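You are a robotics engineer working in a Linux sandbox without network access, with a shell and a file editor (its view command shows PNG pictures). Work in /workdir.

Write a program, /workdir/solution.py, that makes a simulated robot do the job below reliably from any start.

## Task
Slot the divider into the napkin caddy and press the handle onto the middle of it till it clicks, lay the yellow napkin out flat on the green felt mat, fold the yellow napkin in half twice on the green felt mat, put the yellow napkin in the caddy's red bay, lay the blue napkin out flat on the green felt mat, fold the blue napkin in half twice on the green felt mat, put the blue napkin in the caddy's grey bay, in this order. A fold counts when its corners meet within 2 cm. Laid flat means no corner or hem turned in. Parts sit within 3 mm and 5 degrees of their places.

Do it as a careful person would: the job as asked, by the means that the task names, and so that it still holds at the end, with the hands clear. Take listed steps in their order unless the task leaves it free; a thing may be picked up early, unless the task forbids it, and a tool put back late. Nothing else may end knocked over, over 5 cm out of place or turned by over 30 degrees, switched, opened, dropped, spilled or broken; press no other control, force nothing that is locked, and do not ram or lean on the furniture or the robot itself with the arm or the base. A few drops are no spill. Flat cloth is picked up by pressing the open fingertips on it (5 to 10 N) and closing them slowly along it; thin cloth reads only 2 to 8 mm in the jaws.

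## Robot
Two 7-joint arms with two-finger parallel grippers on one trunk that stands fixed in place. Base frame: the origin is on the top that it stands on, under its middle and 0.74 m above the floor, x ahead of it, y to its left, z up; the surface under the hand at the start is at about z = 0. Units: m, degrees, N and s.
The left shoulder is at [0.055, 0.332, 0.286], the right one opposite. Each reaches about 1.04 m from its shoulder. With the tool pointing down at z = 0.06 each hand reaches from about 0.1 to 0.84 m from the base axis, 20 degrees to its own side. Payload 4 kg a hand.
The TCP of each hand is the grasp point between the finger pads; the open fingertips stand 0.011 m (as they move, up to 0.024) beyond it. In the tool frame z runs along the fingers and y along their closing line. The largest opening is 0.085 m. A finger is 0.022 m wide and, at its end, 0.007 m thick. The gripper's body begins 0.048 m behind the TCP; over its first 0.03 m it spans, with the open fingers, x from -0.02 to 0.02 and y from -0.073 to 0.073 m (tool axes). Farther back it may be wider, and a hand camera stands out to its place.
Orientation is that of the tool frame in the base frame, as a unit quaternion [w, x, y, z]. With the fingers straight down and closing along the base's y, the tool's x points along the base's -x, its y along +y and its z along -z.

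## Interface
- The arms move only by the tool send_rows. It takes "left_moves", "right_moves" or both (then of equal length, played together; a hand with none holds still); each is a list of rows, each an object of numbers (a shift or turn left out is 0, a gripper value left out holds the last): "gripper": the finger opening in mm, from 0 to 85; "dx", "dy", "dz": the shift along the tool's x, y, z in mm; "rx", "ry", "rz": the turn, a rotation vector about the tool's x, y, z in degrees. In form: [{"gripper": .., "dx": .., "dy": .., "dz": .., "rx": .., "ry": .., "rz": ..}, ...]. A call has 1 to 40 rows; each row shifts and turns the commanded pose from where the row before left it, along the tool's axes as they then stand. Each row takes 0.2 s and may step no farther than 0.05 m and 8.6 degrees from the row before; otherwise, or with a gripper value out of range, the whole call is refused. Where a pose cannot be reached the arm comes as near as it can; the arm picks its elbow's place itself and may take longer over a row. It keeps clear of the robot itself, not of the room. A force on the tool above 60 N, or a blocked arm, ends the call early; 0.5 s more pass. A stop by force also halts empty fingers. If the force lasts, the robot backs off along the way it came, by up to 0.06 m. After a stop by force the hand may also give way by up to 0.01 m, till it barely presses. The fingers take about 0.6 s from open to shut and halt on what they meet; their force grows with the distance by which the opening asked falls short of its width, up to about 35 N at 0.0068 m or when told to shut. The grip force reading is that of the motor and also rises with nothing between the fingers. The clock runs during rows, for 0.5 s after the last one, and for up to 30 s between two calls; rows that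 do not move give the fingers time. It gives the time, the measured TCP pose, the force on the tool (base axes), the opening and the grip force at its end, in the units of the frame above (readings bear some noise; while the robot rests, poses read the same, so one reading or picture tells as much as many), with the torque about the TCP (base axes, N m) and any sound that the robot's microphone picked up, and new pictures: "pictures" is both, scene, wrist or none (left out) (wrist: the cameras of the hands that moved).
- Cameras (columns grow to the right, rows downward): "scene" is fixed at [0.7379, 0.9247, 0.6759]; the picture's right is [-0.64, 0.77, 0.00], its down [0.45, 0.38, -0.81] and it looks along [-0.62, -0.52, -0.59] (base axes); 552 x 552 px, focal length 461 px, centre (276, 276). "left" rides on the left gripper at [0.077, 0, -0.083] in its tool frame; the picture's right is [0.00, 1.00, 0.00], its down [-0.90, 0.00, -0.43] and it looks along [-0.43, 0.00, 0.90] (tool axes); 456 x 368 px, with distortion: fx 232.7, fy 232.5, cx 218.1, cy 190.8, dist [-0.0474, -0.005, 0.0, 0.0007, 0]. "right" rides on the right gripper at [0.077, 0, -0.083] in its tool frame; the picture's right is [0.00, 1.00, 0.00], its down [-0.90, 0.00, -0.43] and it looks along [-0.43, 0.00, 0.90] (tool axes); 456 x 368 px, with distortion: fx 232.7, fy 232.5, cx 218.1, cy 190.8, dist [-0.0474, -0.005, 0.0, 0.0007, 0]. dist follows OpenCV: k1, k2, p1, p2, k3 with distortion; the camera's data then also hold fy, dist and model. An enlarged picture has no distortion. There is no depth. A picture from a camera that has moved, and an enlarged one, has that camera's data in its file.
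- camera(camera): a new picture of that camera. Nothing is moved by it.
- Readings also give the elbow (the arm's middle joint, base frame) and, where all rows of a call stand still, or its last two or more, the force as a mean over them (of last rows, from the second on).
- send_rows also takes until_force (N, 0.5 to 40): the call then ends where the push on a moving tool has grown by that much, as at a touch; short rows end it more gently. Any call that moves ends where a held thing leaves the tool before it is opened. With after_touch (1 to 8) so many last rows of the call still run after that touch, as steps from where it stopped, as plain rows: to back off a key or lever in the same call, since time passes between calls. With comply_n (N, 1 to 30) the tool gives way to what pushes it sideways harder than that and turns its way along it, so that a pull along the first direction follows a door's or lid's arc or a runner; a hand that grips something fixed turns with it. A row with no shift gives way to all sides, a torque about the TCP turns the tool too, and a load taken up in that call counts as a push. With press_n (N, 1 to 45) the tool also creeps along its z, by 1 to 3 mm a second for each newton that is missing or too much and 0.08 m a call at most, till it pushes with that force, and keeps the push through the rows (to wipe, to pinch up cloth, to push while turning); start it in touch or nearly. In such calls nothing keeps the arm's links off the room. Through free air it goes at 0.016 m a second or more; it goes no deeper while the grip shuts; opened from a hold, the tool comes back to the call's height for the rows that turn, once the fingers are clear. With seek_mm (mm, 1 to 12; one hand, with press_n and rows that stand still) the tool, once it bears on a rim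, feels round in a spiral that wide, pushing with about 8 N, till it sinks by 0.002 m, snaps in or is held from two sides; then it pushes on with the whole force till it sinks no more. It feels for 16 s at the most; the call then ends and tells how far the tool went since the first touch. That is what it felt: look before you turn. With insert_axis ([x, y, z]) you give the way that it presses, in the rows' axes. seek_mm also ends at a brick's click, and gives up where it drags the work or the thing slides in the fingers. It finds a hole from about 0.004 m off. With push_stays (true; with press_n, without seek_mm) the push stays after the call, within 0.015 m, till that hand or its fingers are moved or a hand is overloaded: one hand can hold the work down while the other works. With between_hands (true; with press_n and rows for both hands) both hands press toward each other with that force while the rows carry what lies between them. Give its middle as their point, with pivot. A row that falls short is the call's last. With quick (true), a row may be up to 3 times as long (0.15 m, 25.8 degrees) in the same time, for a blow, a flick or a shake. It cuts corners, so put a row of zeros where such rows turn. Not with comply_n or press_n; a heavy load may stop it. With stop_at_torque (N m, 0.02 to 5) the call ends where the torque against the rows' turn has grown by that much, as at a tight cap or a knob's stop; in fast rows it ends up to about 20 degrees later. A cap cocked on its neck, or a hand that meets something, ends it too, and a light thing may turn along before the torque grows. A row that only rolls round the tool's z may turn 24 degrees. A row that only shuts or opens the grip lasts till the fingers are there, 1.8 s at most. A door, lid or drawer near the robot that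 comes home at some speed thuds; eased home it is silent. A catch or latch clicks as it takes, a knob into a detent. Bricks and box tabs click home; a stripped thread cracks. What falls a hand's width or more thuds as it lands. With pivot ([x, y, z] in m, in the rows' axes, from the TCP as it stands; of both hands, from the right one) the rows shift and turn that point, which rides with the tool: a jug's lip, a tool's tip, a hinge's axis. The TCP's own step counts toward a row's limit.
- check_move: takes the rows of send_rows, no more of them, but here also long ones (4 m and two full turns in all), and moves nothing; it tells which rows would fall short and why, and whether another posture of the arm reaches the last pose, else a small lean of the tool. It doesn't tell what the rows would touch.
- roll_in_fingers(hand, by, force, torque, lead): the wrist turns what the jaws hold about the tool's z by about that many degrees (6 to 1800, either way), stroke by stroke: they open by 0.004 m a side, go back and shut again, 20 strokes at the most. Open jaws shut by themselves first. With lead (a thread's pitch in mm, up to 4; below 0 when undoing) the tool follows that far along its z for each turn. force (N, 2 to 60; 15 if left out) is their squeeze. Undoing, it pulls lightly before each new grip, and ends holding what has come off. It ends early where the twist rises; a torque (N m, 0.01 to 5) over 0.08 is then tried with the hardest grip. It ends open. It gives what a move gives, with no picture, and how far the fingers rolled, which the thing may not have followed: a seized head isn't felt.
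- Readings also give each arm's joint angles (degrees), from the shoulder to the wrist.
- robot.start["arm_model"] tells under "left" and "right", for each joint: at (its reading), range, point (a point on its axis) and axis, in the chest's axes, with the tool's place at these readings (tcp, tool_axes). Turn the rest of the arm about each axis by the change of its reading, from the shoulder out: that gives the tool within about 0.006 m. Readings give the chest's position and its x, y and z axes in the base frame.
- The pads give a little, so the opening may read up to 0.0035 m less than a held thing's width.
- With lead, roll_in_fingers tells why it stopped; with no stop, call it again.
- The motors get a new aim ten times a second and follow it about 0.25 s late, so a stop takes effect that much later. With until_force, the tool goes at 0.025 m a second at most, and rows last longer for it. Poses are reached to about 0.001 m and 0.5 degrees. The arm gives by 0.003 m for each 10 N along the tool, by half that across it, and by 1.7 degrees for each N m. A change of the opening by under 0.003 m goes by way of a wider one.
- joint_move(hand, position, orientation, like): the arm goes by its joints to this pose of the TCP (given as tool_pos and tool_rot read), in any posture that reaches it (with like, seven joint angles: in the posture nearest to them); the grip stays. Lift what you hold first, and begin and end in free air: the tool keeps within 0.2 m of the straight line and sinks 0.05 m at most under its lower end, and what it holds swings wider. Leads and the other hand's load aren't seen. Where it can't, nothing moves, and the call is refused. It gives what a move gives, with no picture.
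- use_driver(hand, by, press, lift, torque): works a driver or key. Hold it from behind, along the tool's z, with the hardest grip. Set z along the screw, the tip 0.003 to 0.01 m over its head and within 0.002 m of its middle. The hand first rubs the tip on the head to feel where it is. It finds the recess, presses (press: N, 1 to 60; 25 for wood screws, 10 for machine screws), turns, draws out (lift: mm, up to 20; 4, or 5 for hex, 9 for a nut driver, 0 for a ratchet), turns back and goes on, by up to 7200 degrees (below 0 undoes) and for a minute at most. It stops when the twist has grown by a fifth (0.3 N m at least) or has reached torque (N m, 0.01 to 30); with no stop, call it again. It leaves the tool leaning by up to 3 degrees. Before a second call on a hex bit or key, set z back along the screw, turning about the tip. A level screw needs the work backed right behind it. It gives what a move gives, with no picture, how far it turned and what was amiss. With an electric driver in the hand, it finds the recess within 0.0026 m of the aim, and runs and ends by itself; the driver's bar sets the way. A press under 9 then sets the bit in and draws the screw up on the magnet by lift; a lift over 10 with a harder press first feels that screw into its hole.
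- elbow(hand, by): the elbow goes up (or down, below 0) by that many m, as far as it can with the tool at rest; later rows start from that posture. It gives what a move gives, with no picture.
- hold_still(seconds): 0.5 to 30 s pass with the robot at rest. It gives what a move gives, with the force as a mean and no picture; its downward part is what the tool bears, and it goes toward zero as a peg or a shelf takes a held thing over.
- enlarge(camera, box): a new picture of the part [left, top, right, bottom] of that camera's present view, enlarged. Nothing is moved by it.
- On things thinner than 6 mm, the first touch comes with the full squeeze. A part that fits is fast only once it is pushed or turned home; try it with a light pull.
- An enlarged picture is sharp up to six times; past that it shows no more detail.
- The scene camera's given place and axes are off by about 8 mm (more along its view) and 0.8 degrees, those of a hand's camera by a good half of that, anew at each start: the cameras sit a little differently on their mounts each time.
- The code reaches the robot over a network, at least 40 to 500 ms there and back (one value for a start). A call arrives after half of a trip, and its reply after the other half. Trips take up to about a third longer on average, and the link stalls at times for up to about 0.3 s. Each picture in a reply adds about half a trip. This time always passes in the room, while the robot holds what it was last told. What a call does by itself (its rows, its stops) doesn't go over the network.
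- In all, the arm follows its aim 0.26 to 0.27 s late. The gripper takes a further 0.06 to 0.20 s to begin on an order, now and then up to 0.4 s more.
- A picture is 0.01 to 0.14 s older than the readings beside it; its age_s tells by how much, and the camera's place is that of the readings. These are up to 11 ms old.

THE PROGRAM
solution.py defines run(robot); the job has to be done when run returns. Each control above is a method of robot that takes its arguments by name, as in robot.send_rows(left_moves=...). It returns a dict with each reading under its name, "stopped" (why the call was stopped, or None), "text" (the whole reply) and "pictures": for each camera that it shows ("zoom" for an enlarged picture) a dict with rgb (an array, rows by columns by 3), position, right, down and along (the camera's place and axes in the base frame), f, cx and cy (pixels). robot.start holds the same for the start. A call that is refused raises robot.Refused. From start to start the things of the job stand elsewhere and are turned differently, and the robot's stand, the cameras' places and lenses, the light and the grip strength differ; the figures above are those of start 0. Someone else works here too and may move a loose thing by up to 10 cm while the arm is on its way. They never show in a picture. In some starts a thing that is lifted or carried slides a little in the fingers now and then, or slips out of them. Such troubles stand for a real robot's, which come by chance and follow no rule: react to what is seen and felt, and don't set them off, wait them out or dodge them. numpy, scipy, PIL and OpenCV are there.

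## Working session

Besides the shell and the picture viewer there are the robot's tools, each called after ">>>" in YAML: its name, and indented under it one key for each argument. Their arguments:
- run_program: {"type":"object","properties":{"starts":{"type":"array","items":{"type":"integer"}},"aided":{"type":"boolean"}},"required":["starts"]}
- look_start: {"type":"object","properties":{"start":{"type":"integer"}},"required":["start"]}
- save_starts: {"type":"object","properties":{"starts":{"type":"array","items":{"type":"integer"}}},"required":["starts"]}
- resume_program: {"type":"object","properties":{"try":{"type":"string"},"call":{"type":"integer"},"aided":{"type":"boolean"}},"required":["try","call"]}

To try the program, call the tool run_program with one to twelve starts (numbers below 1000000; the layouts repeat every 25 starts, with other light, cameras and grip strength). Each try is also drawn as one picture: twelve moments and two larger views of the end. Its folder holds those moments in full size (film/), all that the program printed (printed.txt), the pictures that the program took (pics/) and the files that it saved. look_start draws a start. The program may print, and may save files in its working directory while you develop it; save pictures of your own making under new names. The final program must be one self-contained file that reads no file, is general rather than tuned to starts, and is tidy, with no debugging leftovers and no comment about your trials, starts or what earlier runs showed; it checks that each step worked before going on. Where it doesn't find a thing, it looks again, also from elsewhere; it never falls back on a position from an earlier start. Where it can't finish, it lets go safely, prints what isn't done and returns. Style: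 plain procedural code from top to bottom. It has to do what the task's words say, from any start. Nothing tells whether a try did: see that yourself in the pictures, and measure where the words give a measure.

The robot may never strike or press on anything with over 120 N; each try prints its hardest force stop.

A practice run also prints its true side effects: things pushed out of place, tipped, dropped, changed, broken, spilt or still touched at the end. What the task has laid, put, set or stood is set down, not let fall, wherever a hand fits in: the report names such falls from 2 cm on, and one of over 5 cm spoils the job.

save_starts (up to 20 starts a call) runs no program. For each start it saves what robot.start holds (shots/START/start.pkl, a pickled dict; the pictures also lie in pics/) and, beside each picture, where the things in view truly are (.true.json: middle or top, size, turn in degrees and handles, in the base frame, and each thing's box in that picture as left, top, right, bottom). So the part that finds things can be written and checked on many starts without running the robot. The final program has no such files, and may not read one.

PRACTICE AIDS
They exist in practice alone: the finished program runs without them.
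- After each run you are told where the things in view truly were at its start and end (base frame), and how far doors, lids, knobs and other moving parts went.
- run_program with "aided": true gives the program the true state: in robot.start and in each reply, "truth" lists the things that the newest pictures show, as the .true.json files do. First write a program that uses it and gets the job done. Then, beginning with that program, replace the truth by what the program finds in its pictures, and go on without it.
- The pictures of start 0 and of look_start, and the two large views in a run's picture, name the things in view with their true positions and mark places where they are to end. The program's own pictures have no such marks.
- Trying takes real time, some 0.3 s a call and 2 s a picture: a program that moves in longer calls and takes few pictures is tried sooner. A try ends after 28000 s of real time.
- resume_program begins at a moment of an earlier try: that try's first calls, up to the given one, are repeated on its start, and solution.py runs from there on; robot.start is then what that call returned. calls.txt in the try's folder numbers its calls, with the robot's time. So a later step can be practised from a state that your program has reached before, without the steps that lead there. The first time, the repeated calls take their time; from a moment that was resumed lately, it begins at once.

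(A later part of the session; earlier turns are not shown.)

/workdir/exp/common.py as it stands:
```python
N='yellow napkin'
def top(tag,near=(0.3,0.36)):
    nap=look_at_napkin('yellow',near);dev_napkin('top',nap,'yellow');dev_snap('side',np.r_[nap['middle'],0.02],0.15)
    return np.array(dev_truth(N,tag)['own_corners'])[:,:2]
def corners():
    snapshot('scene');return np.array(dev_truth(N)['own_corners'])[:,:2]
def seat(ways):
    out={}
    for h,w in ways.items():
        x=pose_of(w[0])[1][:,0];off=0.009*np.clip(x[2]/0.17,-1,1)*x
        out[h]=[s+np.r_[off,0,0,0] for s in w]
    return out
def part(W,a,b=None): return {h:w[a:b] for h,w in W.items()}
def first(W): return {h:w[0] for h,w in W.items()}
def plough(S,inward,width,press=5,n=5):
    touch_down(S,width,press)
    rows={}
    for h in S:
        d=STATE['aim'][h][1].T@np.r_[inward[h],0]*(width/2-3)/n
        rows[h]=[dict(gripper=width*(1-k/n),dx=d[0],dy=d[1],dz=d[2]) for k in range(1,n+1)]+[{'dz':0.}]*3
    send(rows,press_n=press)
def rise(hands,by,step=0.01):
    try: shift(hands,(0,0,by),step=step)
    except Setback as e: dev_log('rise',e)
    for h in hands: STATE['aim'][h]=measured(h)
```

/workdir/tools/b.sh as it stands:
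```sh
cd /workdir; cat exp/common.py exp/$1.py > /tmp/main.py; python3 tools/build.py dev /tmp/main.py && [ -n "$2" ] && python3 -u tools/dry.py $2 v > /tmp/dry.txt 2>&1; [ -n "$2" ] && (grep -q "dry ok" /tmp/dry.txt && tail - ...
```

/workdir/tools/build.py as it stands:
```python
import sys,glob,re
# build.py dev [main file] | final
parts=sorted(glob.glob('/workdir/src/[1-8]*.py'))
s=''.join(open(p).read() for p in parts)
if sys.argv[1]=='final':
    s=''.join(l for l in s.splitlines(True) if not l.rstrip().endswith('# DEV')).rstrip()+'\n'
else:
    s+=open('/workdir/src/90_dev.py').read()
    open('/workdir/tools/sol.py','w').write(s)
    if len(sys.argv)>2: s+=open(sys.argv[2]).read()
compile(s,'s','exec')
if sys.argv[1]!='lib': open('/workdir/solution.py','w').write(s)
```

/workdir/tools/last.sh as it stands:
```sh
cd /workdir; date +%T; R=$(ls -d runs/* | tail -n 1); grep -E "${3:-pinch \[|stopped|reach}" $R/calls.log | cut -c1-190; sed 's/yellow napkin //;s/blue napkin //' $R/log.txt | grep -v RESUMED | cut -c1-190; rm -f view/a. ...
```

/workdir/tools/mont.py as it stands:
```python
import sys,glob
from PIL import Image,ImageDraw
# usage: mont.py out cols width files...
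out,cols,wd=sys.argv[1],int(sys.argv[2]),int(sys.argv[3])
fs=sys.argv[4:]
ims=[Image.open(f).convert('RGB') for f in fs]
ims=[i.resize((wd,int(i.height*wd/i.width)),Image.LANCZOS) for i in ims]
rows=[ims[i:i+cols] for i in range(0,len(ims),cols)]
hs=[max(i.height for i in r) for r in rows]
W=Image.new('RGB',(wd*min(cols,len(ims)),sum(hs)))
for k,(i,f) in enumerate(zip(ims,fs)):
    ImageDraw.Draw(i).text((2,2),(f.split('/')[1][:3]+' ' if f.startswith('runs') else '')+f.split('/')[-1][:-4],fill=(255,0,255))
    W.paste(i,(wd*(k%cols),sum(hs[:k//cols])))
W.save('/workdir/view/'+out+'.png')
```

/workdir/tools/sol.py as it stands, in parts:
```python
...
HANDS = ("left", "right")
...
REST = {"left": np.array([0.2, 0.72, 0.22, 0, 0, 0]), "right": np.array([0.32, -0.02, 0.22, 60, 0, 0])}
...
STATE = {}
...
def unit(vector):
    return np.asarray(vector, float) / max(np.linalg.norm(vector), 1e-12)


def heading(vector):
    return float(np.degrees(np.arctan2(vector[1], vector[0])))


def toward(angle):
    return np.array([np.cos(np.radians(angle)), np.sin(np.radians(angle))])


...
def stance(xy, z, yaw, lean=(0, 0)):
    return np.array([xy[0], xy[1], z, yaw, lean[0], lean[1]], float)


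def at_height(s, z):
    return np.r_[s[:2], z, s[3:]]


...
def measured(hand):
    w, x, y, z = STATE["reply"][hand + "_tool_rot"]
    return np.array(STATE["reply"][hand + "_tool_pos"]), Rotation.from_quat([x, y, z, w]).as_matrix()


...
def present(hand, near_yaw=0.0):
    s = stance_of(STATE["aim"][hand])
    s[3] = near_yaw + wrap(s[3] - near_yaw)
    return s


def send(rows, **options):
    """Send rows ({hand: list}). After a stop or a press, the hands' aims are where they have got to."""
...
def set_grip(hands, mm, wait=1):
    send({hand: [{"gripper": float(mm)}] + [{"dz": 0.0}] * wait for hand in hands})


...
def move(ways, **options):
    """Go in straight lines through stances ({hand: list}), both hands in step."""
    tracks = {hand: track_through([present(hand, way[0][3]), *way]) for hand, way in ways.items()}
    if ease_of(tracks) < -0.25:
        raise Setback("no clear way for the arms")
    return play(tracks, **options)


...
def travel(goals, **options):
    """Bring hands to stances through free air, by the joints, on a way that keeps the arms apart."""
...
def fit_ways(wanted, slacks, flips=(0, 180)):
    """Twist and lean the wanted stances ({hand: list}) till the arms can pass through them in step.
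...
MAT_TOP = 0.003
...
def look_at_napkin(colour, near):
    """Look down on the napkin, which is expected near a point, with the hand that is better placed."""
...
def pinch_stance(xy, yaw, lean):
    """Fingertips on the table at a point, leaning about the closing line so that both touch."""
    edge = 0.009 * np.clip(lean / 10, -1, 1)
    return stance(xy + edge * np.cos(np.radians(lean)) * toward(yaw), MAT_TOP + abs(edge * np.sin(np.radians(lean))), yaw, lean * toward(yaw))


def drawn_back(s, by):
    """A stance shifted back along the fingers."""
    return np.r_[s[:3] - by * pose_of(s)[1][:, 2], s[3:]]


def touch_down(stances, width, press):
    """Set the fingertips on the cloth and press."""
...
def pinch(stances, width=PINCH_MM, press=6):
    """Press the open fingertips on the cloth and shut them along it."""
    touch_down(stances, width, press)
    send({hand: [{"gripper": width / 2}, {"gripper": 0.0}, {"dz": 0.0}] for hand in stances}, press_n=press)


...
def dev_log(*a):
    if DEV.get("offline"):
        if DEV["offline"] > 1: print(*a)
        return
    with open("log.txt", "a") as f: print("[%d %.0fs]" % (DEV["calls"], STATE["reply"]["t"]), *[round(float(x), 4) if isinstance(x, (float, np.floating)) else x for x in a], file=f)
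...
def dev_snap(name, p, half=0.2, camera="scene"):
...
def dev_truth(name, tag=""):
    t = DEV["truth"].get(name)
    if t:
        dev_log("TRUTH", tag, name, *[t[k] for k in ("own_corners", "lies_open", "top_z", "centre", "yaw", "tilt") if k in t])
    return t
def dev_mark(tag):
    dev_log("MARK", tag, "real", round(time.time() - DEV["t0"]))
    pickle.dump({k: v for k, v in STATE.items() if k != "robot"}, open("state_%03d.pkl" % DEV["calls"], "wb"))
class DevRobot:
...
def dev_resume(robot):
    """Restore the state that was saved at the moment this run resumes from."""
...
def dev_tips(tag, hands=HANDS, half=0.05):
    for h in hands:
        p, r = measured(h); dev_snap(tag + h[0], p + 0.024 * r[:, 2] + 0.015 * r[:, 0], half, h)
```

View /workdir/view/a.png

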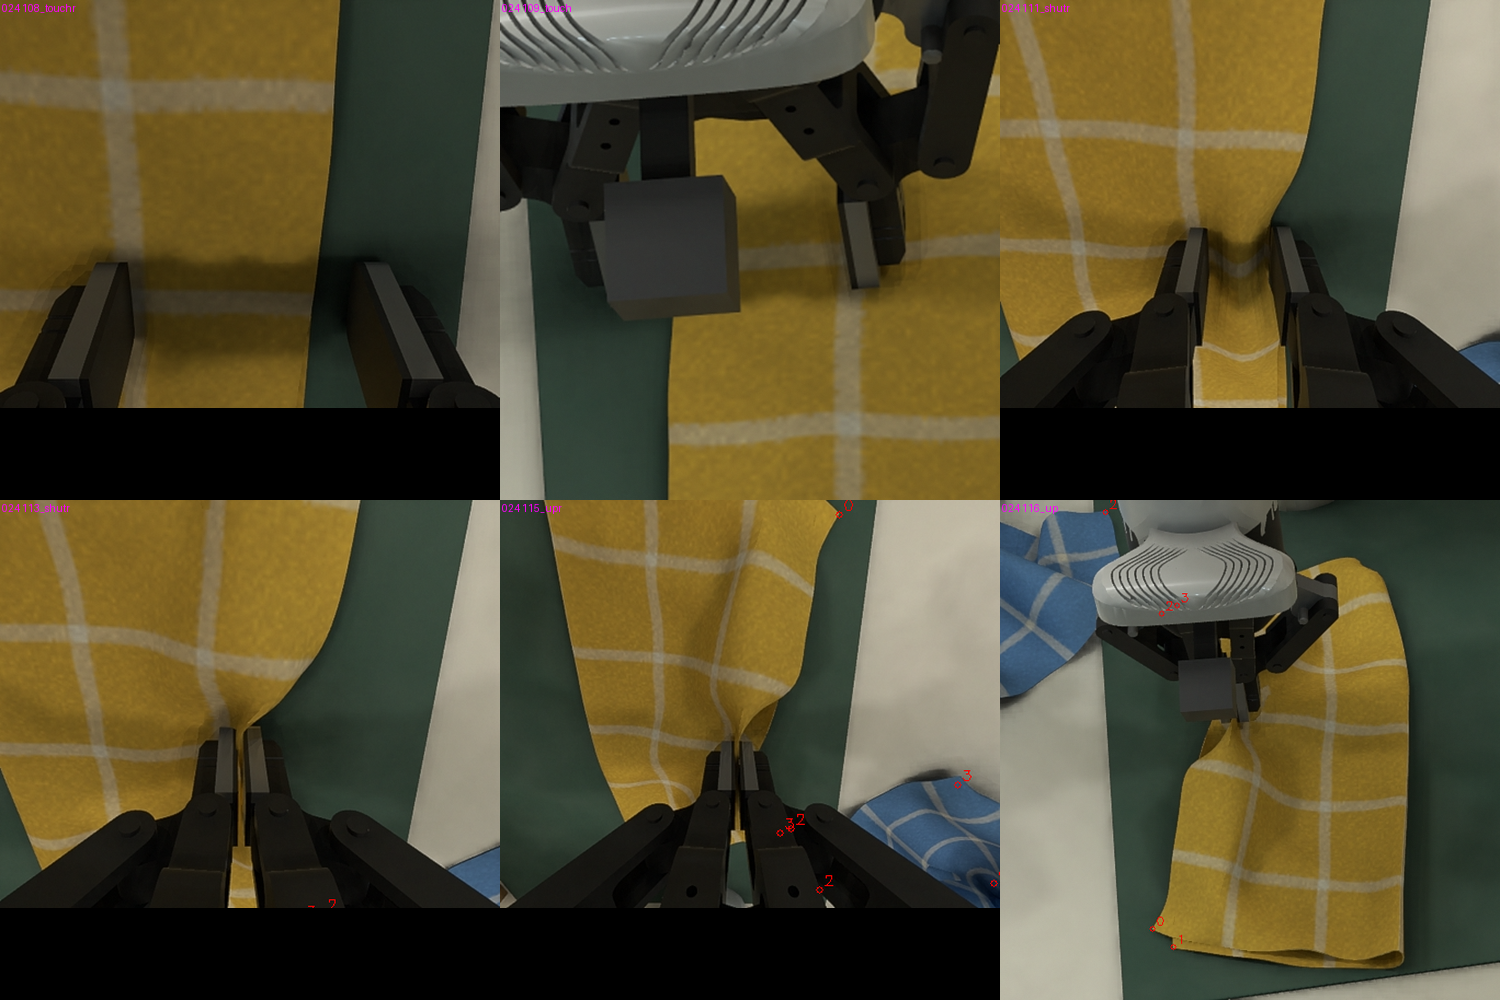

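```bash
cd /workdir && cat > exp/e12.py <<'E'
def run(robot):
    robot=DevRobot(robot);dev_resume(robot)
    C=corners();n=(C[1]+C[2])/2;u=unit(C[1]-C[2]);v=np.array([-u[1],u[0]]);y0=heading(v)
    R=['right'];L=['left']
    w=36;D=0.028
    s=stance(n+(D-w/2000)*v,MAT_TOP-0.002,heading(u),1*v)
    travel({'right':at_height(s,0.06),'left':REST['left']},grip=w)
    plough({'right':s},{'right':v},w,5,6);dev_tips('shut',R,half=0.07)
    rise(R,0.006);b=present('right')[:2]
    move({'right':[stance(b,0.012,heading(u),32*v)]});dev_tips('lean',R,half=0.07)
    a=n+0.124*v;c=(a+b)/2;half=np.linalg.norm(a-b)/2;y0=heading(a-b)
    g=np.array([0.3,0.33]);d=np.array([-1.,0]);W={}
    for h,k in (('left',1),('right',-1)):
        S=lambda mid,z,y,r=half-0.001: stance(mid+k*r*toward(y),max(z,0.012*(k<0)),y-90*(k<0),(-18 if k>0 else 32)*toward(y))
        W[h]=[S(c,MAT_TOP,y0,half),S(c,0.14,y0),S(g-0.05*d,0.14,90),S(g-0.13*d,0.125,90),S(g-0.07*d,0.107,90),S(g-0.02*d,0.082,90),S(g+0.02*d,0.047,90),S(g+0.045*d,0.018,90)]
    cost,W=fit_ways(W,[(0,2,0),(10,8,8),(10,8,8),(10,8,8),(10,8,8),(10,8,8),(8,8,8),(5,8,8)],(0,));W=seat(W);dev_log(cost,first(W))
    travel({'left':drawn_back(W['left'][0],0.07)},grip=50)
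    pinch({'left':W['left'][0]},50);dev_tips('shut',L,half=0.09);dev_truth(N,'shut')
    move(part(W,1,2),step=0.02);dev_snap('hang',np.r_[c,0.08],0.12);dev_truth(N,'hang');dev_mark('hang')
    move(part(W,2,4),step=0.02)
    move(part(W,4),step=0.015);dev_snap('laid',[0.3,0.33,0.03],0.12)
    set_grip(HANDS,28);move({h:[W[h][-1]+np.r_[0.03*d,0,0,0,0],W[h][-1]+np.r_[0.03*d,0.05,0,0,0]] for h in HANDS},step=0.012)
    C=top('fold2',g);dev_mark('fold2')
E
bash tools/b.sh e12 runs/021_start7/state_102.pkl
```

```text
dry ok 39 s /tmp/tmpbnw5vf7x
```

>>> resume_program:
  try: "021_start7"
  call: 102
  aided: true

```text
start 7: the program ran to its end; ended at 378 s after 26 calls; force stops 0; side effects: none; picture: runs/025_start7/film.png
truly, at the start (base frame, m): napkin caddy middle [0.258, 0.663, 0.02], turned 94.0 degrees; caddy divider middle [0.173, 0.658, 0.044], turned 94.0 degrees; caddy handle middle [0.348, 0.669, 0.017], turned 104.0 degrees; yellow napkin middle [0.366, 0.165, 0.017], its own corners [[0.359, 0.057, 0.001], [0.417, 0.141, 0.001], [0.299, 0.26, 0.006], [0.309, 0.14, 0.001]], 32% lying open; green felt mat top [0.25, 0.375, 0.003], turned 90.0 degrees; caddy's red bay top [0.349, 0.669, 0.006], turned 94.0 degrees; blue napkin middle [0.119, 0.102, 0.016], its own corners [[0.093, 0.046, 0.001], [0.04, 0.152, 0.012], [0.089, 0.209, 0.004], [0.217, 0.113, 0.001]], 36% lying open; caddy's grey bay top [0.168, 0.658, 0.006], turned 94.0 degrees; teal sock middle [0.27, -0.11, 0.004], its own corners (two of the hem, then the upper outer ends) [[0.413, -0.142, 0.005], [0.276, -0.044, 0.005], [0.119, -0.122, 0.006], [0.147, -0.172, 0.007]], the middle of its top edge [0.299, -0.114, 0.001], 100% lying open; teal sock middle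 [0.27, -0.215, 0.004], its own corners (two of the hem, then the upper outer ends) [[0.413, -0.247, 0.005], [0.276, -0.149, 0.005], [0.119, -0.227, 0.006], [0.147, -0.277, 0.007]], the middle of its top edge [0.299, -0.219, 0.001], 100% lying open
truly, at the end (base frame, m): napkin caddy middle [0.258, 0.663, 0.02], turned 94.0 degrees; caddy divider middle [0.173, 0.658, 0.044], turned 94.0 degrees; caddy handle middle [0.348, 0.669, 0.017], turned 104.0 degrees; yellow napkin middle [0.304, 0.288, 0.016], its own corners [[0.314, 0.228, 0.004], [0.416, 0.232, 0.004], [0.187, 0.3, 0.013], [0.234, 0.269, 0.005]], 25% lying open; green felt mat top [0.25, 0.375, 0.003], turned 90.0 degrees; caddy's red bay top [0.349, 0.669, 0.006], turned 94.0 degrees; blue napkin middle [0.119, 0.102, 0.016], its own corners [[0.093, 0.046, 0.001], [0.04, 0.152, 0.012], [0.088, 0.208, 0.004], [0.217, 0.113, 0.001]], 36% lying open; teal sock middle [0.27, -0.11, 0.004], its own corners (two of the hem, then the upper outer ends) [[0.413, -0.142, 0.005], [0.276, -0.044, 0.005], [0.119, -0.122, 0.006], [0.147, -0.172, 0.007]], the middle of its top edge [0.299, -0.114, 0.001], 100% lying open; teal sock middle [0.27, -0.215, 0.004], its own corners (two of the hem, then the upper outer ends) [[0.413, -0.247, 0.005], [0.276, -0.149, 0.005], [0.119, -0.227, 0.006], [0.147, -0.277, 0.007]], the middle of its top edge [0.299, -0.219, 0.001], 100% lying open
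```

```bash
cd /workdir && bash tools/last.sh 4 400 "press_n|shift|move .19"
```

```text
15:40:45
107 332.2 plough>touch_down [3] {'press_n': 5} R 283.5,249.4,26.3 w36.3 F0.2,-0.3,5.4 j57/17  
108 334.9 plough [9] {'press_n': 5} R 284.9,262.9,28.4 w2.9 F-0.4,-1.9,4.7 j59/18  
110 337.8 rise>shift>move [7]  R 284.5,262.7,32.0 w2.0 F0.5,0.2,-0.6 j59/18  
115 349.7 pinch>touch_down [3] {'press_n': 6} L 293.4,362.2,27.2 w50.5 F-0.4,1.6,4.5 j35/-13  
116 353.1 pinch [3] {'press_n': 6} L 293.3,362.4,28.9 w0.1 F0.5,0.4,6.6 j34/-12  
121 365.6 move [19]  L 255.3,378.8,43.4 w0.1 F0.5,-0.1,0.2 j32/-7 R 256.1,267.5,38.0 w2.0 F-0.2,0.1,-0.4 j49/-15  
[103 321s] TRUTH  [[0.42, 0.223, 0.006], [0.419, 0.225, 0.004], [0.144, 0.252, 0.004], [0.146, 0.259, 0.006]] 0.51 0.021 [0.29, 0.299, 0.005]
[112 341s] 2.8637 {'left': array([  0.2928,   0.3534,   0.0058,  84.7393,  -1.6504, -17.9242]), 'right': array([ 0.2838,  0.2632,  0.012 , -5.2607,  2.1373, 31.9386])}
[117 353s] TRUTH shut [[0.39, 0.21, 0.004], [0.414, 0.224, 0.004], [0.16, 0.251, 0.004], [0.163, 0.259, 0.006]] 0.45 0.025 [0.294, 0.297, 0.008]
[119 357s] TRUTH hang [[0.322, 0.21, 0.08], [0.413, 0.225, 0.004], [0.16, 0.251, 0.004], [0.241, 0.207, 0.099]] 0.35 0.157 [0.294, 0.279, 0.054]
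[119 357s] MARK hang real 166
[128 376s] TRUTH fold2 [[0.314, 0.228, 0.004], [0.416, 0.232, 0.004], [0.187, 0.3, 0.013], [0.234, 0.269, 0.005]] 0.25 0.049 [0.304, 0.288, 0.016]
[128 376s] MARK fold2 real 242
```

View /workdir/view/a.png

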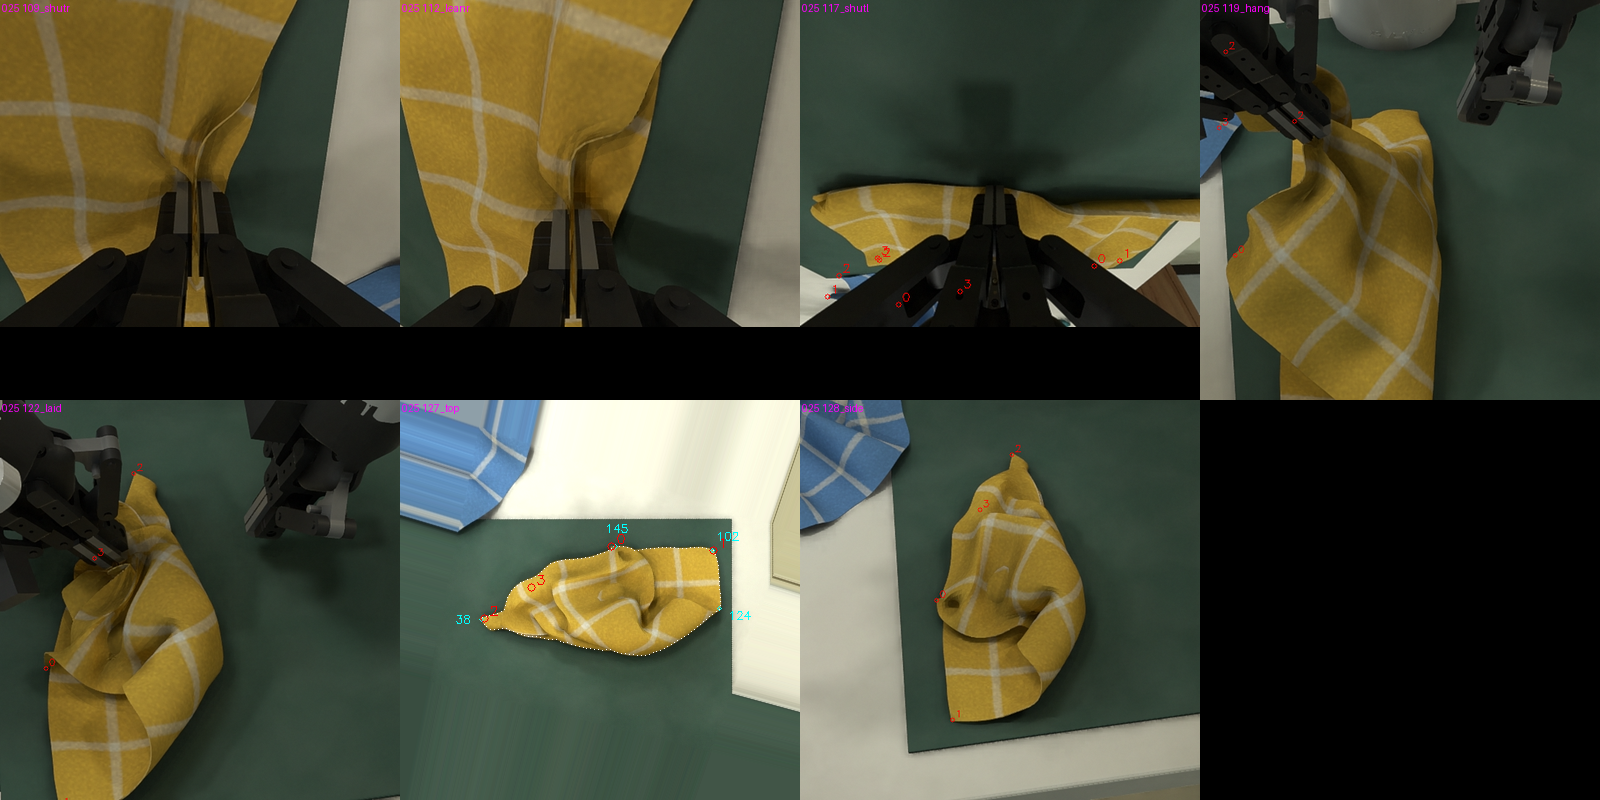

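```bash
cd /workdir && cat > exp/e13.py <<'E'
def run(robot):
    robot=DevRobot(robot);dev_resume(robot)
    C=corners();n=(C[1]+C[2])/2;u=unit(C[1]-C[2]);v=np.array([-u[1],u[0]]);y0=heading(v)
    R=['right'];L=['left']
    s=pinch_stance(n+0.118*v,y0,-12)
    travel({'left':drawn_back(s,0.07),'right':stance(n-0.05*v,0.06,y0,30*v)},grip=80)
    touch_down({'left':s-[0,0,0.008,0,0,0]},80,7);dev_tips('touch',L,half=0.09)
    send({'left':[{'gripper':float(g)} for g in range(70,-1,-10)]+[{'dz':0.}]},press_n=7);dev_snap('shut',np.r_[n+0.06*v,0.02],0.12);dev_snap('shutr',np.r_[n+0.06*v,0.02],0.1,'right');dev_truth(N,'shut')
    rise(L,0.01);dev_mark('M')
    for r,z in ((0.108,0.04),(0.085,0.075)):
        move({'left':[stance(n+r*v,z,y0,-25*v)]},step=0.01);dev_snap('up',np.r_[n+0.06*v,0.02],0.12);dev_snap('upr',np.r_[n+0.04*v,0.02],0.1,'right');dev_truth(N,'up');dev_mark('up')
E
bash tools/b.sh e13 runs/021_start7/state_102.pkl
```

```text
dry ok 18 s /tmp/tmpqd157x13
```

>>> resume_program:
  try: "021_start7"
  call: 102
  aided: true

```text
start 7: the program ran to its end; ended at 355 s after 16 calls; force stops 0; side effects: yellow napkin is still touched; picture: runs/026_start7/film.png
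truly, at the start (base frame, m): napkin caddy middle [0.258, 0.663, 0.02], turned 94.0 degrees; caddy divider middle [0.173, 0.658, 0.044], turned 94.0 degrees; caddy handle middle [0.348, 0.669, 0.017], turned 104.0 degrees; yellow napkin middle [0.366, 0.165, 0.017], its own corners [[0.359, 0.057, 0.001], [0.417, 0.141, 0.001], [0.299, 0.26, 0.006], [0.309, 0.14, 0.001]], 32% lying open; green felt mat top [0.25, 0.375, 0.003], turned 90.0 degrees; caddy's red bay top [0.349, 0.669, 0.006], turned 94.0 degrees; blue napkin middle [0.119, 0.102, 0.016], its own corners [[0.093, 0.046, 0.001], [0.04, 0.152, 0.012], [0.089, 0.209, 0.004], [0.217, 0.113, 0.001]], 36% lying open; caddy's grey bay top [0.168, 0.658, 0.006], turned 94.0 degrees; teal sock middle [0.27, -0.11, 0.004], its own corners (two of the hem, then the upper outer ends) [[0.413, -0.142, 0.005], [0.276, -0.044, 0.005], [0.119, -0.122, 0.006], [0.147, -0.172, 0.007]], the middle of its top edge [0.299, -0.114, 0.001], 100% lying open; teal sock middle [0.27, -0.215, 0.004], its own corners (two of the hem, then the upper outer ends) [[0.413, -0.247, 0.005], [0.276, -0.149, 0.005], [0.119, -0.227, 0.006], [0.147, -0.277, 0.007]], the middle of its top edge [0.299, -0.219, 0.001], 100% lying open
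truly, at the end (base frame, m): napkin caddy middle [0.258, 0.663, 0.02], turned 94.0 degrees; caddy divider middle [0.173, 0.658, 0.044], turned 94.0 degrees; caddy handle middle [0.348, 0.669, 0.017], turned 104.0 degrees; yellow napkin middle [0.285, 0.293, 0.04], its own corners [[0.382, 0.246, 0.004], [0.38, 0.248, 0.004], [0.177, 0.28, 0.004], [0.184, 0.285, 0.006]], 29% lying open; green felt mat top [0.25, 0.375, 0.003], turned 90.0 degrees; caddy's red bay top [0.349, 0.669, 0.006], turned 94.0 degrees; blue napkin middle [0.119, 0.102, 0.016], its own corners [[0.093, 0.046, 0.001], [0.04, 0.152, 0.012], [0.088, 0.208, 0.004], [0.217, 0.113, 0.001]], 36% lying open; teal sock middle [0.27, -0.11, 0.004], its own corners (two of the hem, then the upper outer ends) [[0.413, -0.142, 0.005], [0.276, -0.044, 0.005], [0.119, -0.122, 0.006], [0.147, -0.172, 0.007]], the middle of its top edge [0.299, -0.114, 0.001], 100% lying open; teal sock middle [0.27, -0.215, 0.004], its own corners (two of the hem, then the upper outer ends) [[0.413, -0.247, 0.005], [0.276, -0.149, 0.005], [0.119, -0.227, 0.006], [0.147, -0.277, 0.007]], the middle of its top edge [0.299, -0.219, 0.001], 100% lying open
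```

```bash
cd /workdir && bash tools/last.sh 4 400 "press_n|shift|move .19"
```

```text
15:44:49
106 332.8 touch_down [3] {'press_n': 7} L 293.1,352.4,18.7 w80.1 F-0.9,-0.2,2.5 j35/-13  
107 334.3 touch_down [3] {'press_n': 7} L 293.3,352.2,18.4 w80.9 F-0.8,1.5,6.0 j35/-13  
109 344.0  [9] {'press_n': 7} L 294.9,354.6,29.9 w3.3 F1.4,-1.0,6.3 j32/-11  
112 347.5 rise>shift>move [7]  L 293.9,354.5,38.4 w2.7 F-0.7,0.1,-0.1 j30/-10  
[103 321s] TRUTH  [[0.42, 0.223, 0.006], [0.419, 0.225, 0.004], [0.144, 0.252, 0.004], [0.146, 0.259, 0.006]] 0.51 0.021 [0.29, 0.299, 0.005]
[111 344s] TRUTH shut [[0.413, 0.257, 0.006], [0.412, 0.258, 0.004], [0.157, 0.283, 0.004], [0.161, 0.291, 0.007]] 0.42 0.035 [0.291, 0.311, 0.008]
[112 348s] MARK M real 83
[115 350s] TRUTH up [[0.406, 0.262, 0.007], [0.404, 0.263, 0.004], [0.16, 0.283, 0.004], [0.166, 0.29, 0.006]] 0.38 0.071 [0.288, 0.311, 0.021]
[115 350s] MARK up real 98
[118 354s] TRUTH up [[0.382, 0.246, 0.004], [0.38, 0.248, 0.004], [0.177, 0.28, 0.004], [0.184, 0.285, 0.006]] 0.29 0.107 [0.285, 0.293, 0.04]
[118 354s] MARK up real 120
```

View /workdir/view/a.png

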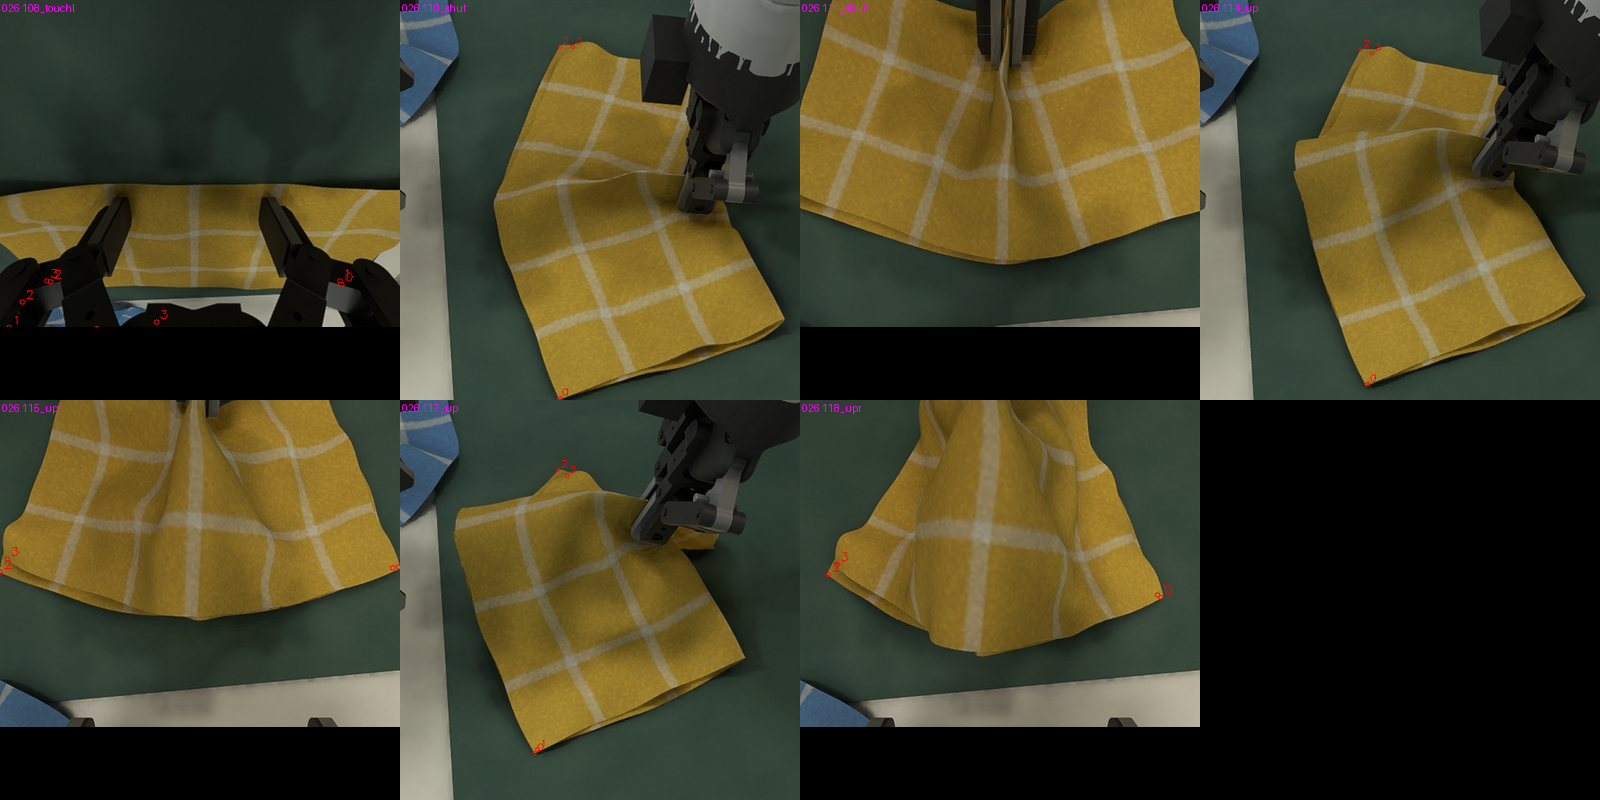

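```bash
cd /workdir && cat > exp/e14.py <<'E'
def run(robot):
    robot=DevRobot(robot);dev_resume(robot)
    n=np.array([0.2815,0.2385]);u=unit([0.275,-0.027]);v=np.array([-u[1],u[0]]);y0=heading(v)
    R=['right'];L=['left']
    sl=present('left',y0);sr=stance(n+0.012*v,0.014,y0,25*v)
    move({'right':[at_height(sr,0.06)-np.r_[0.03*v,0,0,0,0],sr-[0,0,0.004,0,0,0]]},grip=66,step=0.02);dev_tips('open',R,0.07)
    send({'right':[{'gripper':float(g),'dz':-0.7} for g in range(55,-1,-11)]+[{'dz':0.}]*2});STATE['aim']['right']=measured('right')
    dev_tips('shut',R,0.07);dev_snap('shut',np.r_[n+0.06*v,0.02],0.12);dev_truth(N,'shut')
    sr=present('right',y0);c=(sl+sr)[:2]/2;half=np.linalg.norm((sl-sr)[:3])/2
    g=np.array([0.31,0.32]);d=np.array([1.,0]);W={}
    for h,k in (('left',1),('right',-1)):
        S=lambda mid,z,y,p=0: stance(mid+k*half*toward(y),z,y,(-36 if k>0 else 14)*toward(y)-p*d)
        W[h]=[S(c,0.07,y0),S(c,0.13,y0),S(g-0.12*d,0.118,90),S(g-0.06*d,0.098,90),S(g-0.015*d,0.075,90,10),S(g+0.02*d,0.045,90,20),S(g+0.04*d,0.022,90,30)]
    cost,W=fit_ways(W,[(5,5,5),(5,5,8),(5,8,12),(5,8,12),(5,8,12),(5,8,12),(5,8,12)],(0,));dev_log(cost,[W[h][-1] for h in W])
    move(part(W,0,3),step=0.02);dev_snap('hang',np.r_[g-0.12*d,0.08],0.12);dev_truth(N,'hang');dev_mark('hang')
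    move(part(W,3),step=0.015);dev_snap('laid',np.r_[g,0.03],0.12);dev_truth(N,'laid')
    set_grip(HANDS,24);move({h:[W[h][-1]+np.r_[0.035*d,0,0,0,0],W[h][-1]+np.r_[0.05*d,0.05,0,0,0]] for h in HANDS},step=0.012)
    C=top('fold2',g);dev_mark('fold2')
E
bash tools/b.sh e14 runs/026_start7/state_115.pkl
```

```text
dry ok 20 s /tmp/tmpccyabxt5
```

>>> resume_program:
  try: "026_start7"
  call: 115
  aided: true

```text
start 7: the program ran to its end; ended at 409 s after 15 calls; force stops 0; side effects: none; picture: runs/027_start7/film.png
truly, at the start (base frame, m): napkin caddy middle [0.258, 0.663, 0.02], turned 94.0 degrees; caddy divider middle [0.173, 0.658, 0.044], turned 94.0 degrees; caddy handle middle [0.348, 0.669, 0.017], turned 104.0 degrees; yellow napkin middle [0.366, 0.165, 0.017], its own corners [[0.359, 0.057, 0.001], [0.417, 0.141, 0.001], [0.299, 0.26, 0.006], [0.309, 0.14, 0.001]], 32% lying open; green felt mat top [0.25, 0.375, 0.003], turned 90.0 degrees; caddy's red bay top [0.349, 0.669, 0.006], turned 94.0 degrees; blue napkin middle [0.119, 0.102, 0.016], its own corners [[0.093, 0.046, 0.001], [0.04, 0.152, 0.012], [0.089, 0.209, 0.004], [0.217, 0.113, 0.001]], 36% lying open; caddy's grey bay top [0.168, 0.658, 0.006], turned 94.0 degrees; teal sock middle [0.27, -0.11, 0.004], its own corners (two of the hem, then the upper outer ends) [[0.413, -0.142, 0.005], [0.276, -0.044, 0.005], [0.119, -0.122, 0.006], [0.147, -0.172, 0.007]], the middle of its top edge [0.299, -0.114, 0.001], 100% lying open; teal sock middle [0.27, -0.215, 0.004], its own corners (two of the hem, then the upper outer ends) [[0.413, -0.247, 0.005], [0.276, -0.149, 0.005], [0.119, -0.227, 0.006], [0.147, -0.277, 0.007]], the middle of its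 top edge [0.299, -0.219, 0.001], 100% lying open
truly, at the end (base frame, m): napkin caddy middle [0.258, 0.663, 0.02], turned 94.0 degrees; caddy divider middle [0.173, 0.658, 0.044], turned 94.0 degrees; caddy handle middle [0.348, 0.669, 0.017], turned 104.0 degrees; yellow napkin middle [0.324, 0.326, 0.01], its own corners [[0.28, 0.268, 0.014], [0.279, 0.262, 0.019], [0.245, 0.264, 0.004], [0.253, 0.275, 0.011]], 26% lying open; green felt mat top [0.25, 0.375, 0.003], turned 90.0 degrees; caddy's red bay top [0.349, 0.669, 0.006], turned 94.0 degrees; blue napkin middle [0.119, 0.102, 0.016], its own corners [[0.093, 0.046, 0.001], [0.04, 0.152, 0.012], [0.088, 0.208, 0.004], [0.217, 0.113, 0.001]], 36% lying open; teal sock middle [0.27, -0.11, 0.004], its own corners (two of the hem, then the upper outer ends) [[0.413, -0.142, 0.005], [0.276, -0.044, 0.005], [0.119, -0.122, 0.006], [0.147, -0.172, 0.007]], the middle of its top edge [0.299, -0.114, 0.001], 100% lying open; teal sock middle [0.27, -0.215, 0.004], its own corners (two of the hem, then the upper outer ends) [[0.413, -0.247, 0.005], [0.276, -0.149, 0.005], [0.119, -0.227, 0.006], [0.147, -0.277, 0.007]], the middle of its top edge [0.299, -0.219, 0.001], 100% lying open
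```

```bash
cd /workdir && bash tools/last.sh 4 400 "^11|move .19"
```

```text
15:52:27
116 353.8 move [9]  R 281.2,239.2,30.3 w66.6 F0.1,0.4,-0.2 j47/13  
118 385.7  [8]  R 279.8,237.5,34.7 w3.1 F1.1,-0.1,-0.8 j47/14  
[120 386s] TRUTH shut [[0.383, 0.248, 0.004], [0.383, 0.252, 0.004], [0.177, 0.266, 0.004], [0.184, 0.272, 0.005]] 0.34 0.071 [0.287, 0.309, 0.02]
[120 386s] 0.4607 [array([  0.35  ,   0.3712,   0.022 ,  90.    , -30.    , -36.    ]), array([  0.35  ,   0.2688,   0.022 ,  90.    , -30.    ,  14.    ])]
[122 392s] TRUTH hang [[0.202, 0.264, 0.028], [0.198, 0.274, 0.022], [0.199, 0.274, 0.01], [0.174, 0.272, 0.028]] 0.1 0.157 [0.192, 0.324, 0.084]
[122 392s] MARK hang real 308
[124 397s] TRUTH laid [[0.281, 0.269, 0.016], [0.281, 0.263, 0.02], [0.246, 0.263, 0.006], [0.256, 0.274, 0.01]] 0.22 0.058 [0.319, 0.326, 0.018]
[130 407s] TRUTH fold2 [[0.28, 0.268, 0.014], [0.279, 0.262, 0.019], [0.245, 0.264, 0.004], [0.253, 0.275, 0.011]] 0.26 0.026 [0.324, 0.326, 0.01]
[130 407s] MARK fold2 real 380
```

View /workdir/view/a.png

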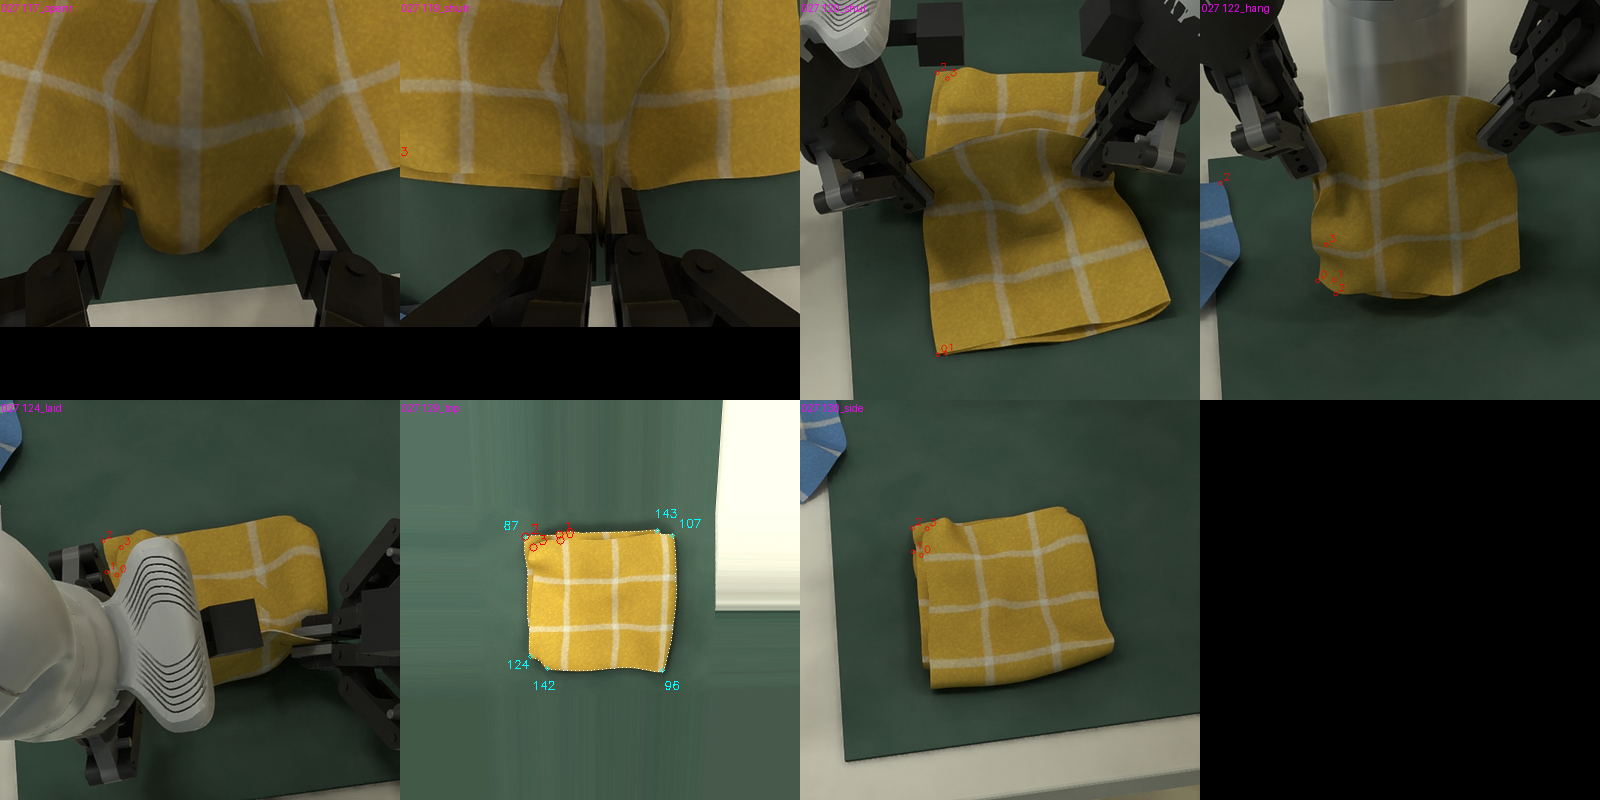

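```bash
cd /workdir && sed -n 116,120p runs/027_start7/calls.txt | cut -c1-150; cat > exp/e15.py <<'E'
def run(robot):
    robot=DevRobot(robot);dev_resume(robot);L=['left']
    def carry(p,inward,w,D,pitch):
        s=stance(p+(D-w/2000)*inward,MAT_TOP,heading(inward)-90,pitch*inward)
        travel({'left':at_height(s,0.07)},grip=w)
        plough({'left':s},{'left':inward},w,6,6);dev_tips('shut',L,half=0.07);rise(L,0.01)
        s=present('left',s[3]);q=s[:2];d=-inward
        S=lambda a,z,lean=0: stance(q+a*d,z,s[3],-lean*d)
        move({'left':[S(-0.02,0.08),S(-0.08,0.15),S(-0.14,0.15)]},step=0.02);dev_snap('hang',np.r_[q-0.14*d,0.08],0.12);dev_truth(N,'hang')
        move({'left':[S(-0.08,0.115),S(-0.035,0.08),S(-0.005,0.04,10),S(0.01,0.018,20)]},step=0.015)
        set_grip(L,24);move({'left':[S(0.04,0.02,20),S(0.05,0.07,20)]},step=0.012)
        top('laid',(0.32,0.33))
    nap=look_at_napkin('yellow',(0.32,0.33));o=nap['outline'];m=nap['middle']
    e=o[np.abs(o[:,1]-m[1])<0.01];carry(e[e[:,0].argmax()]*[1,0]+[0,m[1]],np.array([-1.,0]),46,0.036,4)
    nap=look_at_napkin('yellow',(0.32,0.33));o=nap['outline']
    carry(o[o.sum(1).argmax()],unit([-1,-1]),50,0.04,4)
E
bash tools/b.sh e15 runs/027_start7/state_130.pkl
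```

```text
116 353.8 s send_rows
117 354.2 s enlarge
118 385.7 s send_rows
119 386.1 s enlarge
120 386.8 s enlarge
Setback: no clear way for the arms
```

```bash
cd /workdir && python3 - <<'E'
s=open('exp/e15.py').read()
a=s.index("        move({'left':[S(-0.02");b=s.index("        top('laid'")
s=s[:a]+"""        cost,W=fit_ways({'left':[S(-0.02,0.08),S(-0.08,0.15),S(-0.12,0.15),S(-0.06,0.115),S(-0.015,0.08),S(0.015,0.04,10),S(0.03,0.018,20)]},[(5,10,10)]*7,(0,))
        move(part(W,0,3),step=0.02);dev_snap('hang',np.r_[q-0.12*d,0.08],0.12);dev_truth(N,'hang')
        move(part(W,3),step=0.015);e=W['left'][-1]
        set_grip(L,24);move({'left':[e+np.r_[0.03*d,0,0,0,0],e+np.r_[0.04*d,0.05,0,0,0]]},step=0.012)
"""+s[b:]
open('exp/e15.py','w').write(s)
E
bash tools/b.sh e15 runs/027_start7/state_130.pkl; grep -v "^  ease" /tmp/dry.txt | grep "line" | tail -n 4
```

```text
dry ok 55 s /tmp/tmp3ncum_za
```

>>> resume_program:
  try: "027_start7"
  call: 130
  aided: true

```text
start 7: the program ran to its end; ended at 483 s after 36 calls; force stops 0; side effects: none; picture: runs/028_start7/film.png
truly, at the start (base frame, m): napkin caddy middle [0.258, 0.663, 0.02], turned 94.0 degrees; caddy divider middle [0.173, 0.658, 0.044], turned 94.0 degrees; caddy handle middle [0.348, 0.669, 0.017], turned 104.0 degrees; yellow napkin middle [0.366, 0.165, 0.017], its own corners [[0.359, 0.057, 0.001], [0.417, 0.141, 0.001], [0.299, 0.26, 0.006], [0.309, 0.14, 0.001]], 32% lying open; green felt mat top [0.25, 0.375, 0.003], turned 90.0 degrees; caddy's red bay top [0.349, 0.669, 0.006], turned 94.0 degrees; blue napkin middle [0.119, 0.102, 0.016], its own corners [[0.093, 0.046, 0.001], [0.04, 0.152, 0.012], [0.089, 0.209, 0.004], [0.217, 0.113, 0.001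]], 36% lying open; caddy's grey bay top [0.168, 0.658, 0.006], turned 94.0 degrees; teal sock middle [0.27, -0.11, 0.004], its own corners (two of the hem, then the upper outer ends) [[0.413, -0.142, 0.005], [0.276, -0.044, 0.005], [0.119, -0.122, 0.006], [0.147, -0.172, 0.007]], the middle of its top edge [0.299, -0.114, 0.001], 100% lying open; teal sock middle [0.27, -0.215, 0.004], its own corners (two of the hem, then the upper outer ends) [[0.413, -0.247, 0.005], [0.276, -0.149, 0.005], [0.119, -0.227, 0.006], [0.147, -0.277, 0.007]], the middle of its top edge [0.299, -0.219, 0.001], 100% lying open
truly, at the end (base frame, m): napkin caddy middle [0.258, 0.663, 0.02], turned 94.0 degrees; caddy divider middle [0.173, 0.658, 0.044], turned 94.0 degrees; caddy handle middle [0.348, 0.669, 0.017], turned 104.0 degrees; yellow napkin middle [0.361, 0.34, 0.016], its own corners [[0.347, 0.275, 0.004], [0.341, 0.286, 0.015], [0.289, 0.303, 0.011], [0.299, 0.286, 0.004]], 28% lying open; green felt mat top [0.25, 0.375, 0.003], turned 90.0 degrees; caddy's red bay top [0.349, 0.669, 0.006], turned 94.0 degrees; blue napkin middle [0.119, 0.102, 0.016], its own corners [[0.093, 0.046, 0.001], [0.04, 0.152, 0.012], [0.088, 0.208, 0.004], [0.217, 0.113, 0.001]], 36% lying open; teal sock middle [0.27, -0.11, 0.004], its own corners (two of the hem, then the upper outer ends) [[0.413, -0.142, 0.005], [0.276, -0.044, 0.005], [0.119, -0.122, 0.006], [0.147, -0.172, 0.007]], the middle of its top edge [0.299, -0.114, 0.001], 100% lying open; teal sock middle [0.27, -0.215, 0.004], its own corners (two of the hem, then the upper outer ends) [[0.413, -0.247, 0.005], [0.276, -0.149, 0.005], [0.119, -0.227, 0.006], [0.147, -0.277, 0.007]], the middle of its top edge [0.299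, -0.219, 0.001], 100% lying open
```

```bash
cd /workdir && bash tools/last.sh 4 400 "plough|rise"
```

```text
16:04:18
135 419.7 plough>touch_down>move [7]  L 384.1,325.8,29.7 w46.1 F-0.7,0.0,0.1 j34/-5  
136 421.2 carry>plough>touch_down [3] {'press_n': 6} L 384.7,325.8,26.4 w46.5 F-0.7,-0.8,8.5 j35/-5  
137 423.9 carry>plough [9] {'press_n': 6} L 368.0,325.7,30.3 w4.7 F3.6,0.8,6.6 j33/-4  
139 426.8 rise>shift>move [7]  L 364.9,326.1,37.4 w2.0 F0.5,0.3,-0.4 j32/-4  
153 456.0 plough>touch_down>move [7]  L 397.5,383.3,31.9 w50.0 F1.4,0.2,0.8 j34/3  
154 457.5 carry>plough>touch_down [3] {'press_n': 6} L 397.0,383.4,25.9 w50.0 F-1.2,-0.7,4.0 j35/3  
155 460.2 carry>plough [9] {'press_n': 6} L 383.1,368.1,29.2 w2.1 F1.4,1.9,4.9 j34/3  
157 463.1 rise>shift>move [7]  L 381.1,367.1,36.4 w2.1 F1.0,0.1,0.6 j32/3  
[141 431s] TRUTH hang [[0.238, 0.248, 0.055], [0.229, 0.247, 0.056], [0.218, 0.231, 0.057], [0.218, 0.258, 0.052]] 0.1 0.184 [0.242, 0.315, 0.099]
[148 444s] TRUTH laid [[0.33, 0.239, 0.004], [0.321, 0.24, 0.006], [0.3, 0.228, 0.004], [0.303, 0.252, 0.008]] 0.27 0.032 [0.356, 0.314, 0.01]
[159 467s] TRUTH hang [[0.341, 0.276, 0.004], [0.323, 0.278, 0.004], [0.29, 0.3, 0.004], [0.27, 0.278, 0.008]] 0.17 0.164 [0.3, 0.283, 0.08]
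[166 481s] TRUTH laid [[0.347, 0.275, 0.004], [0.341, 0.286, 0.015], [0.289, 0.303, 0.011], [0.299, 0.286, 0.004]] 0.28 0.04 [0.361, 0.34, 0.016]
```

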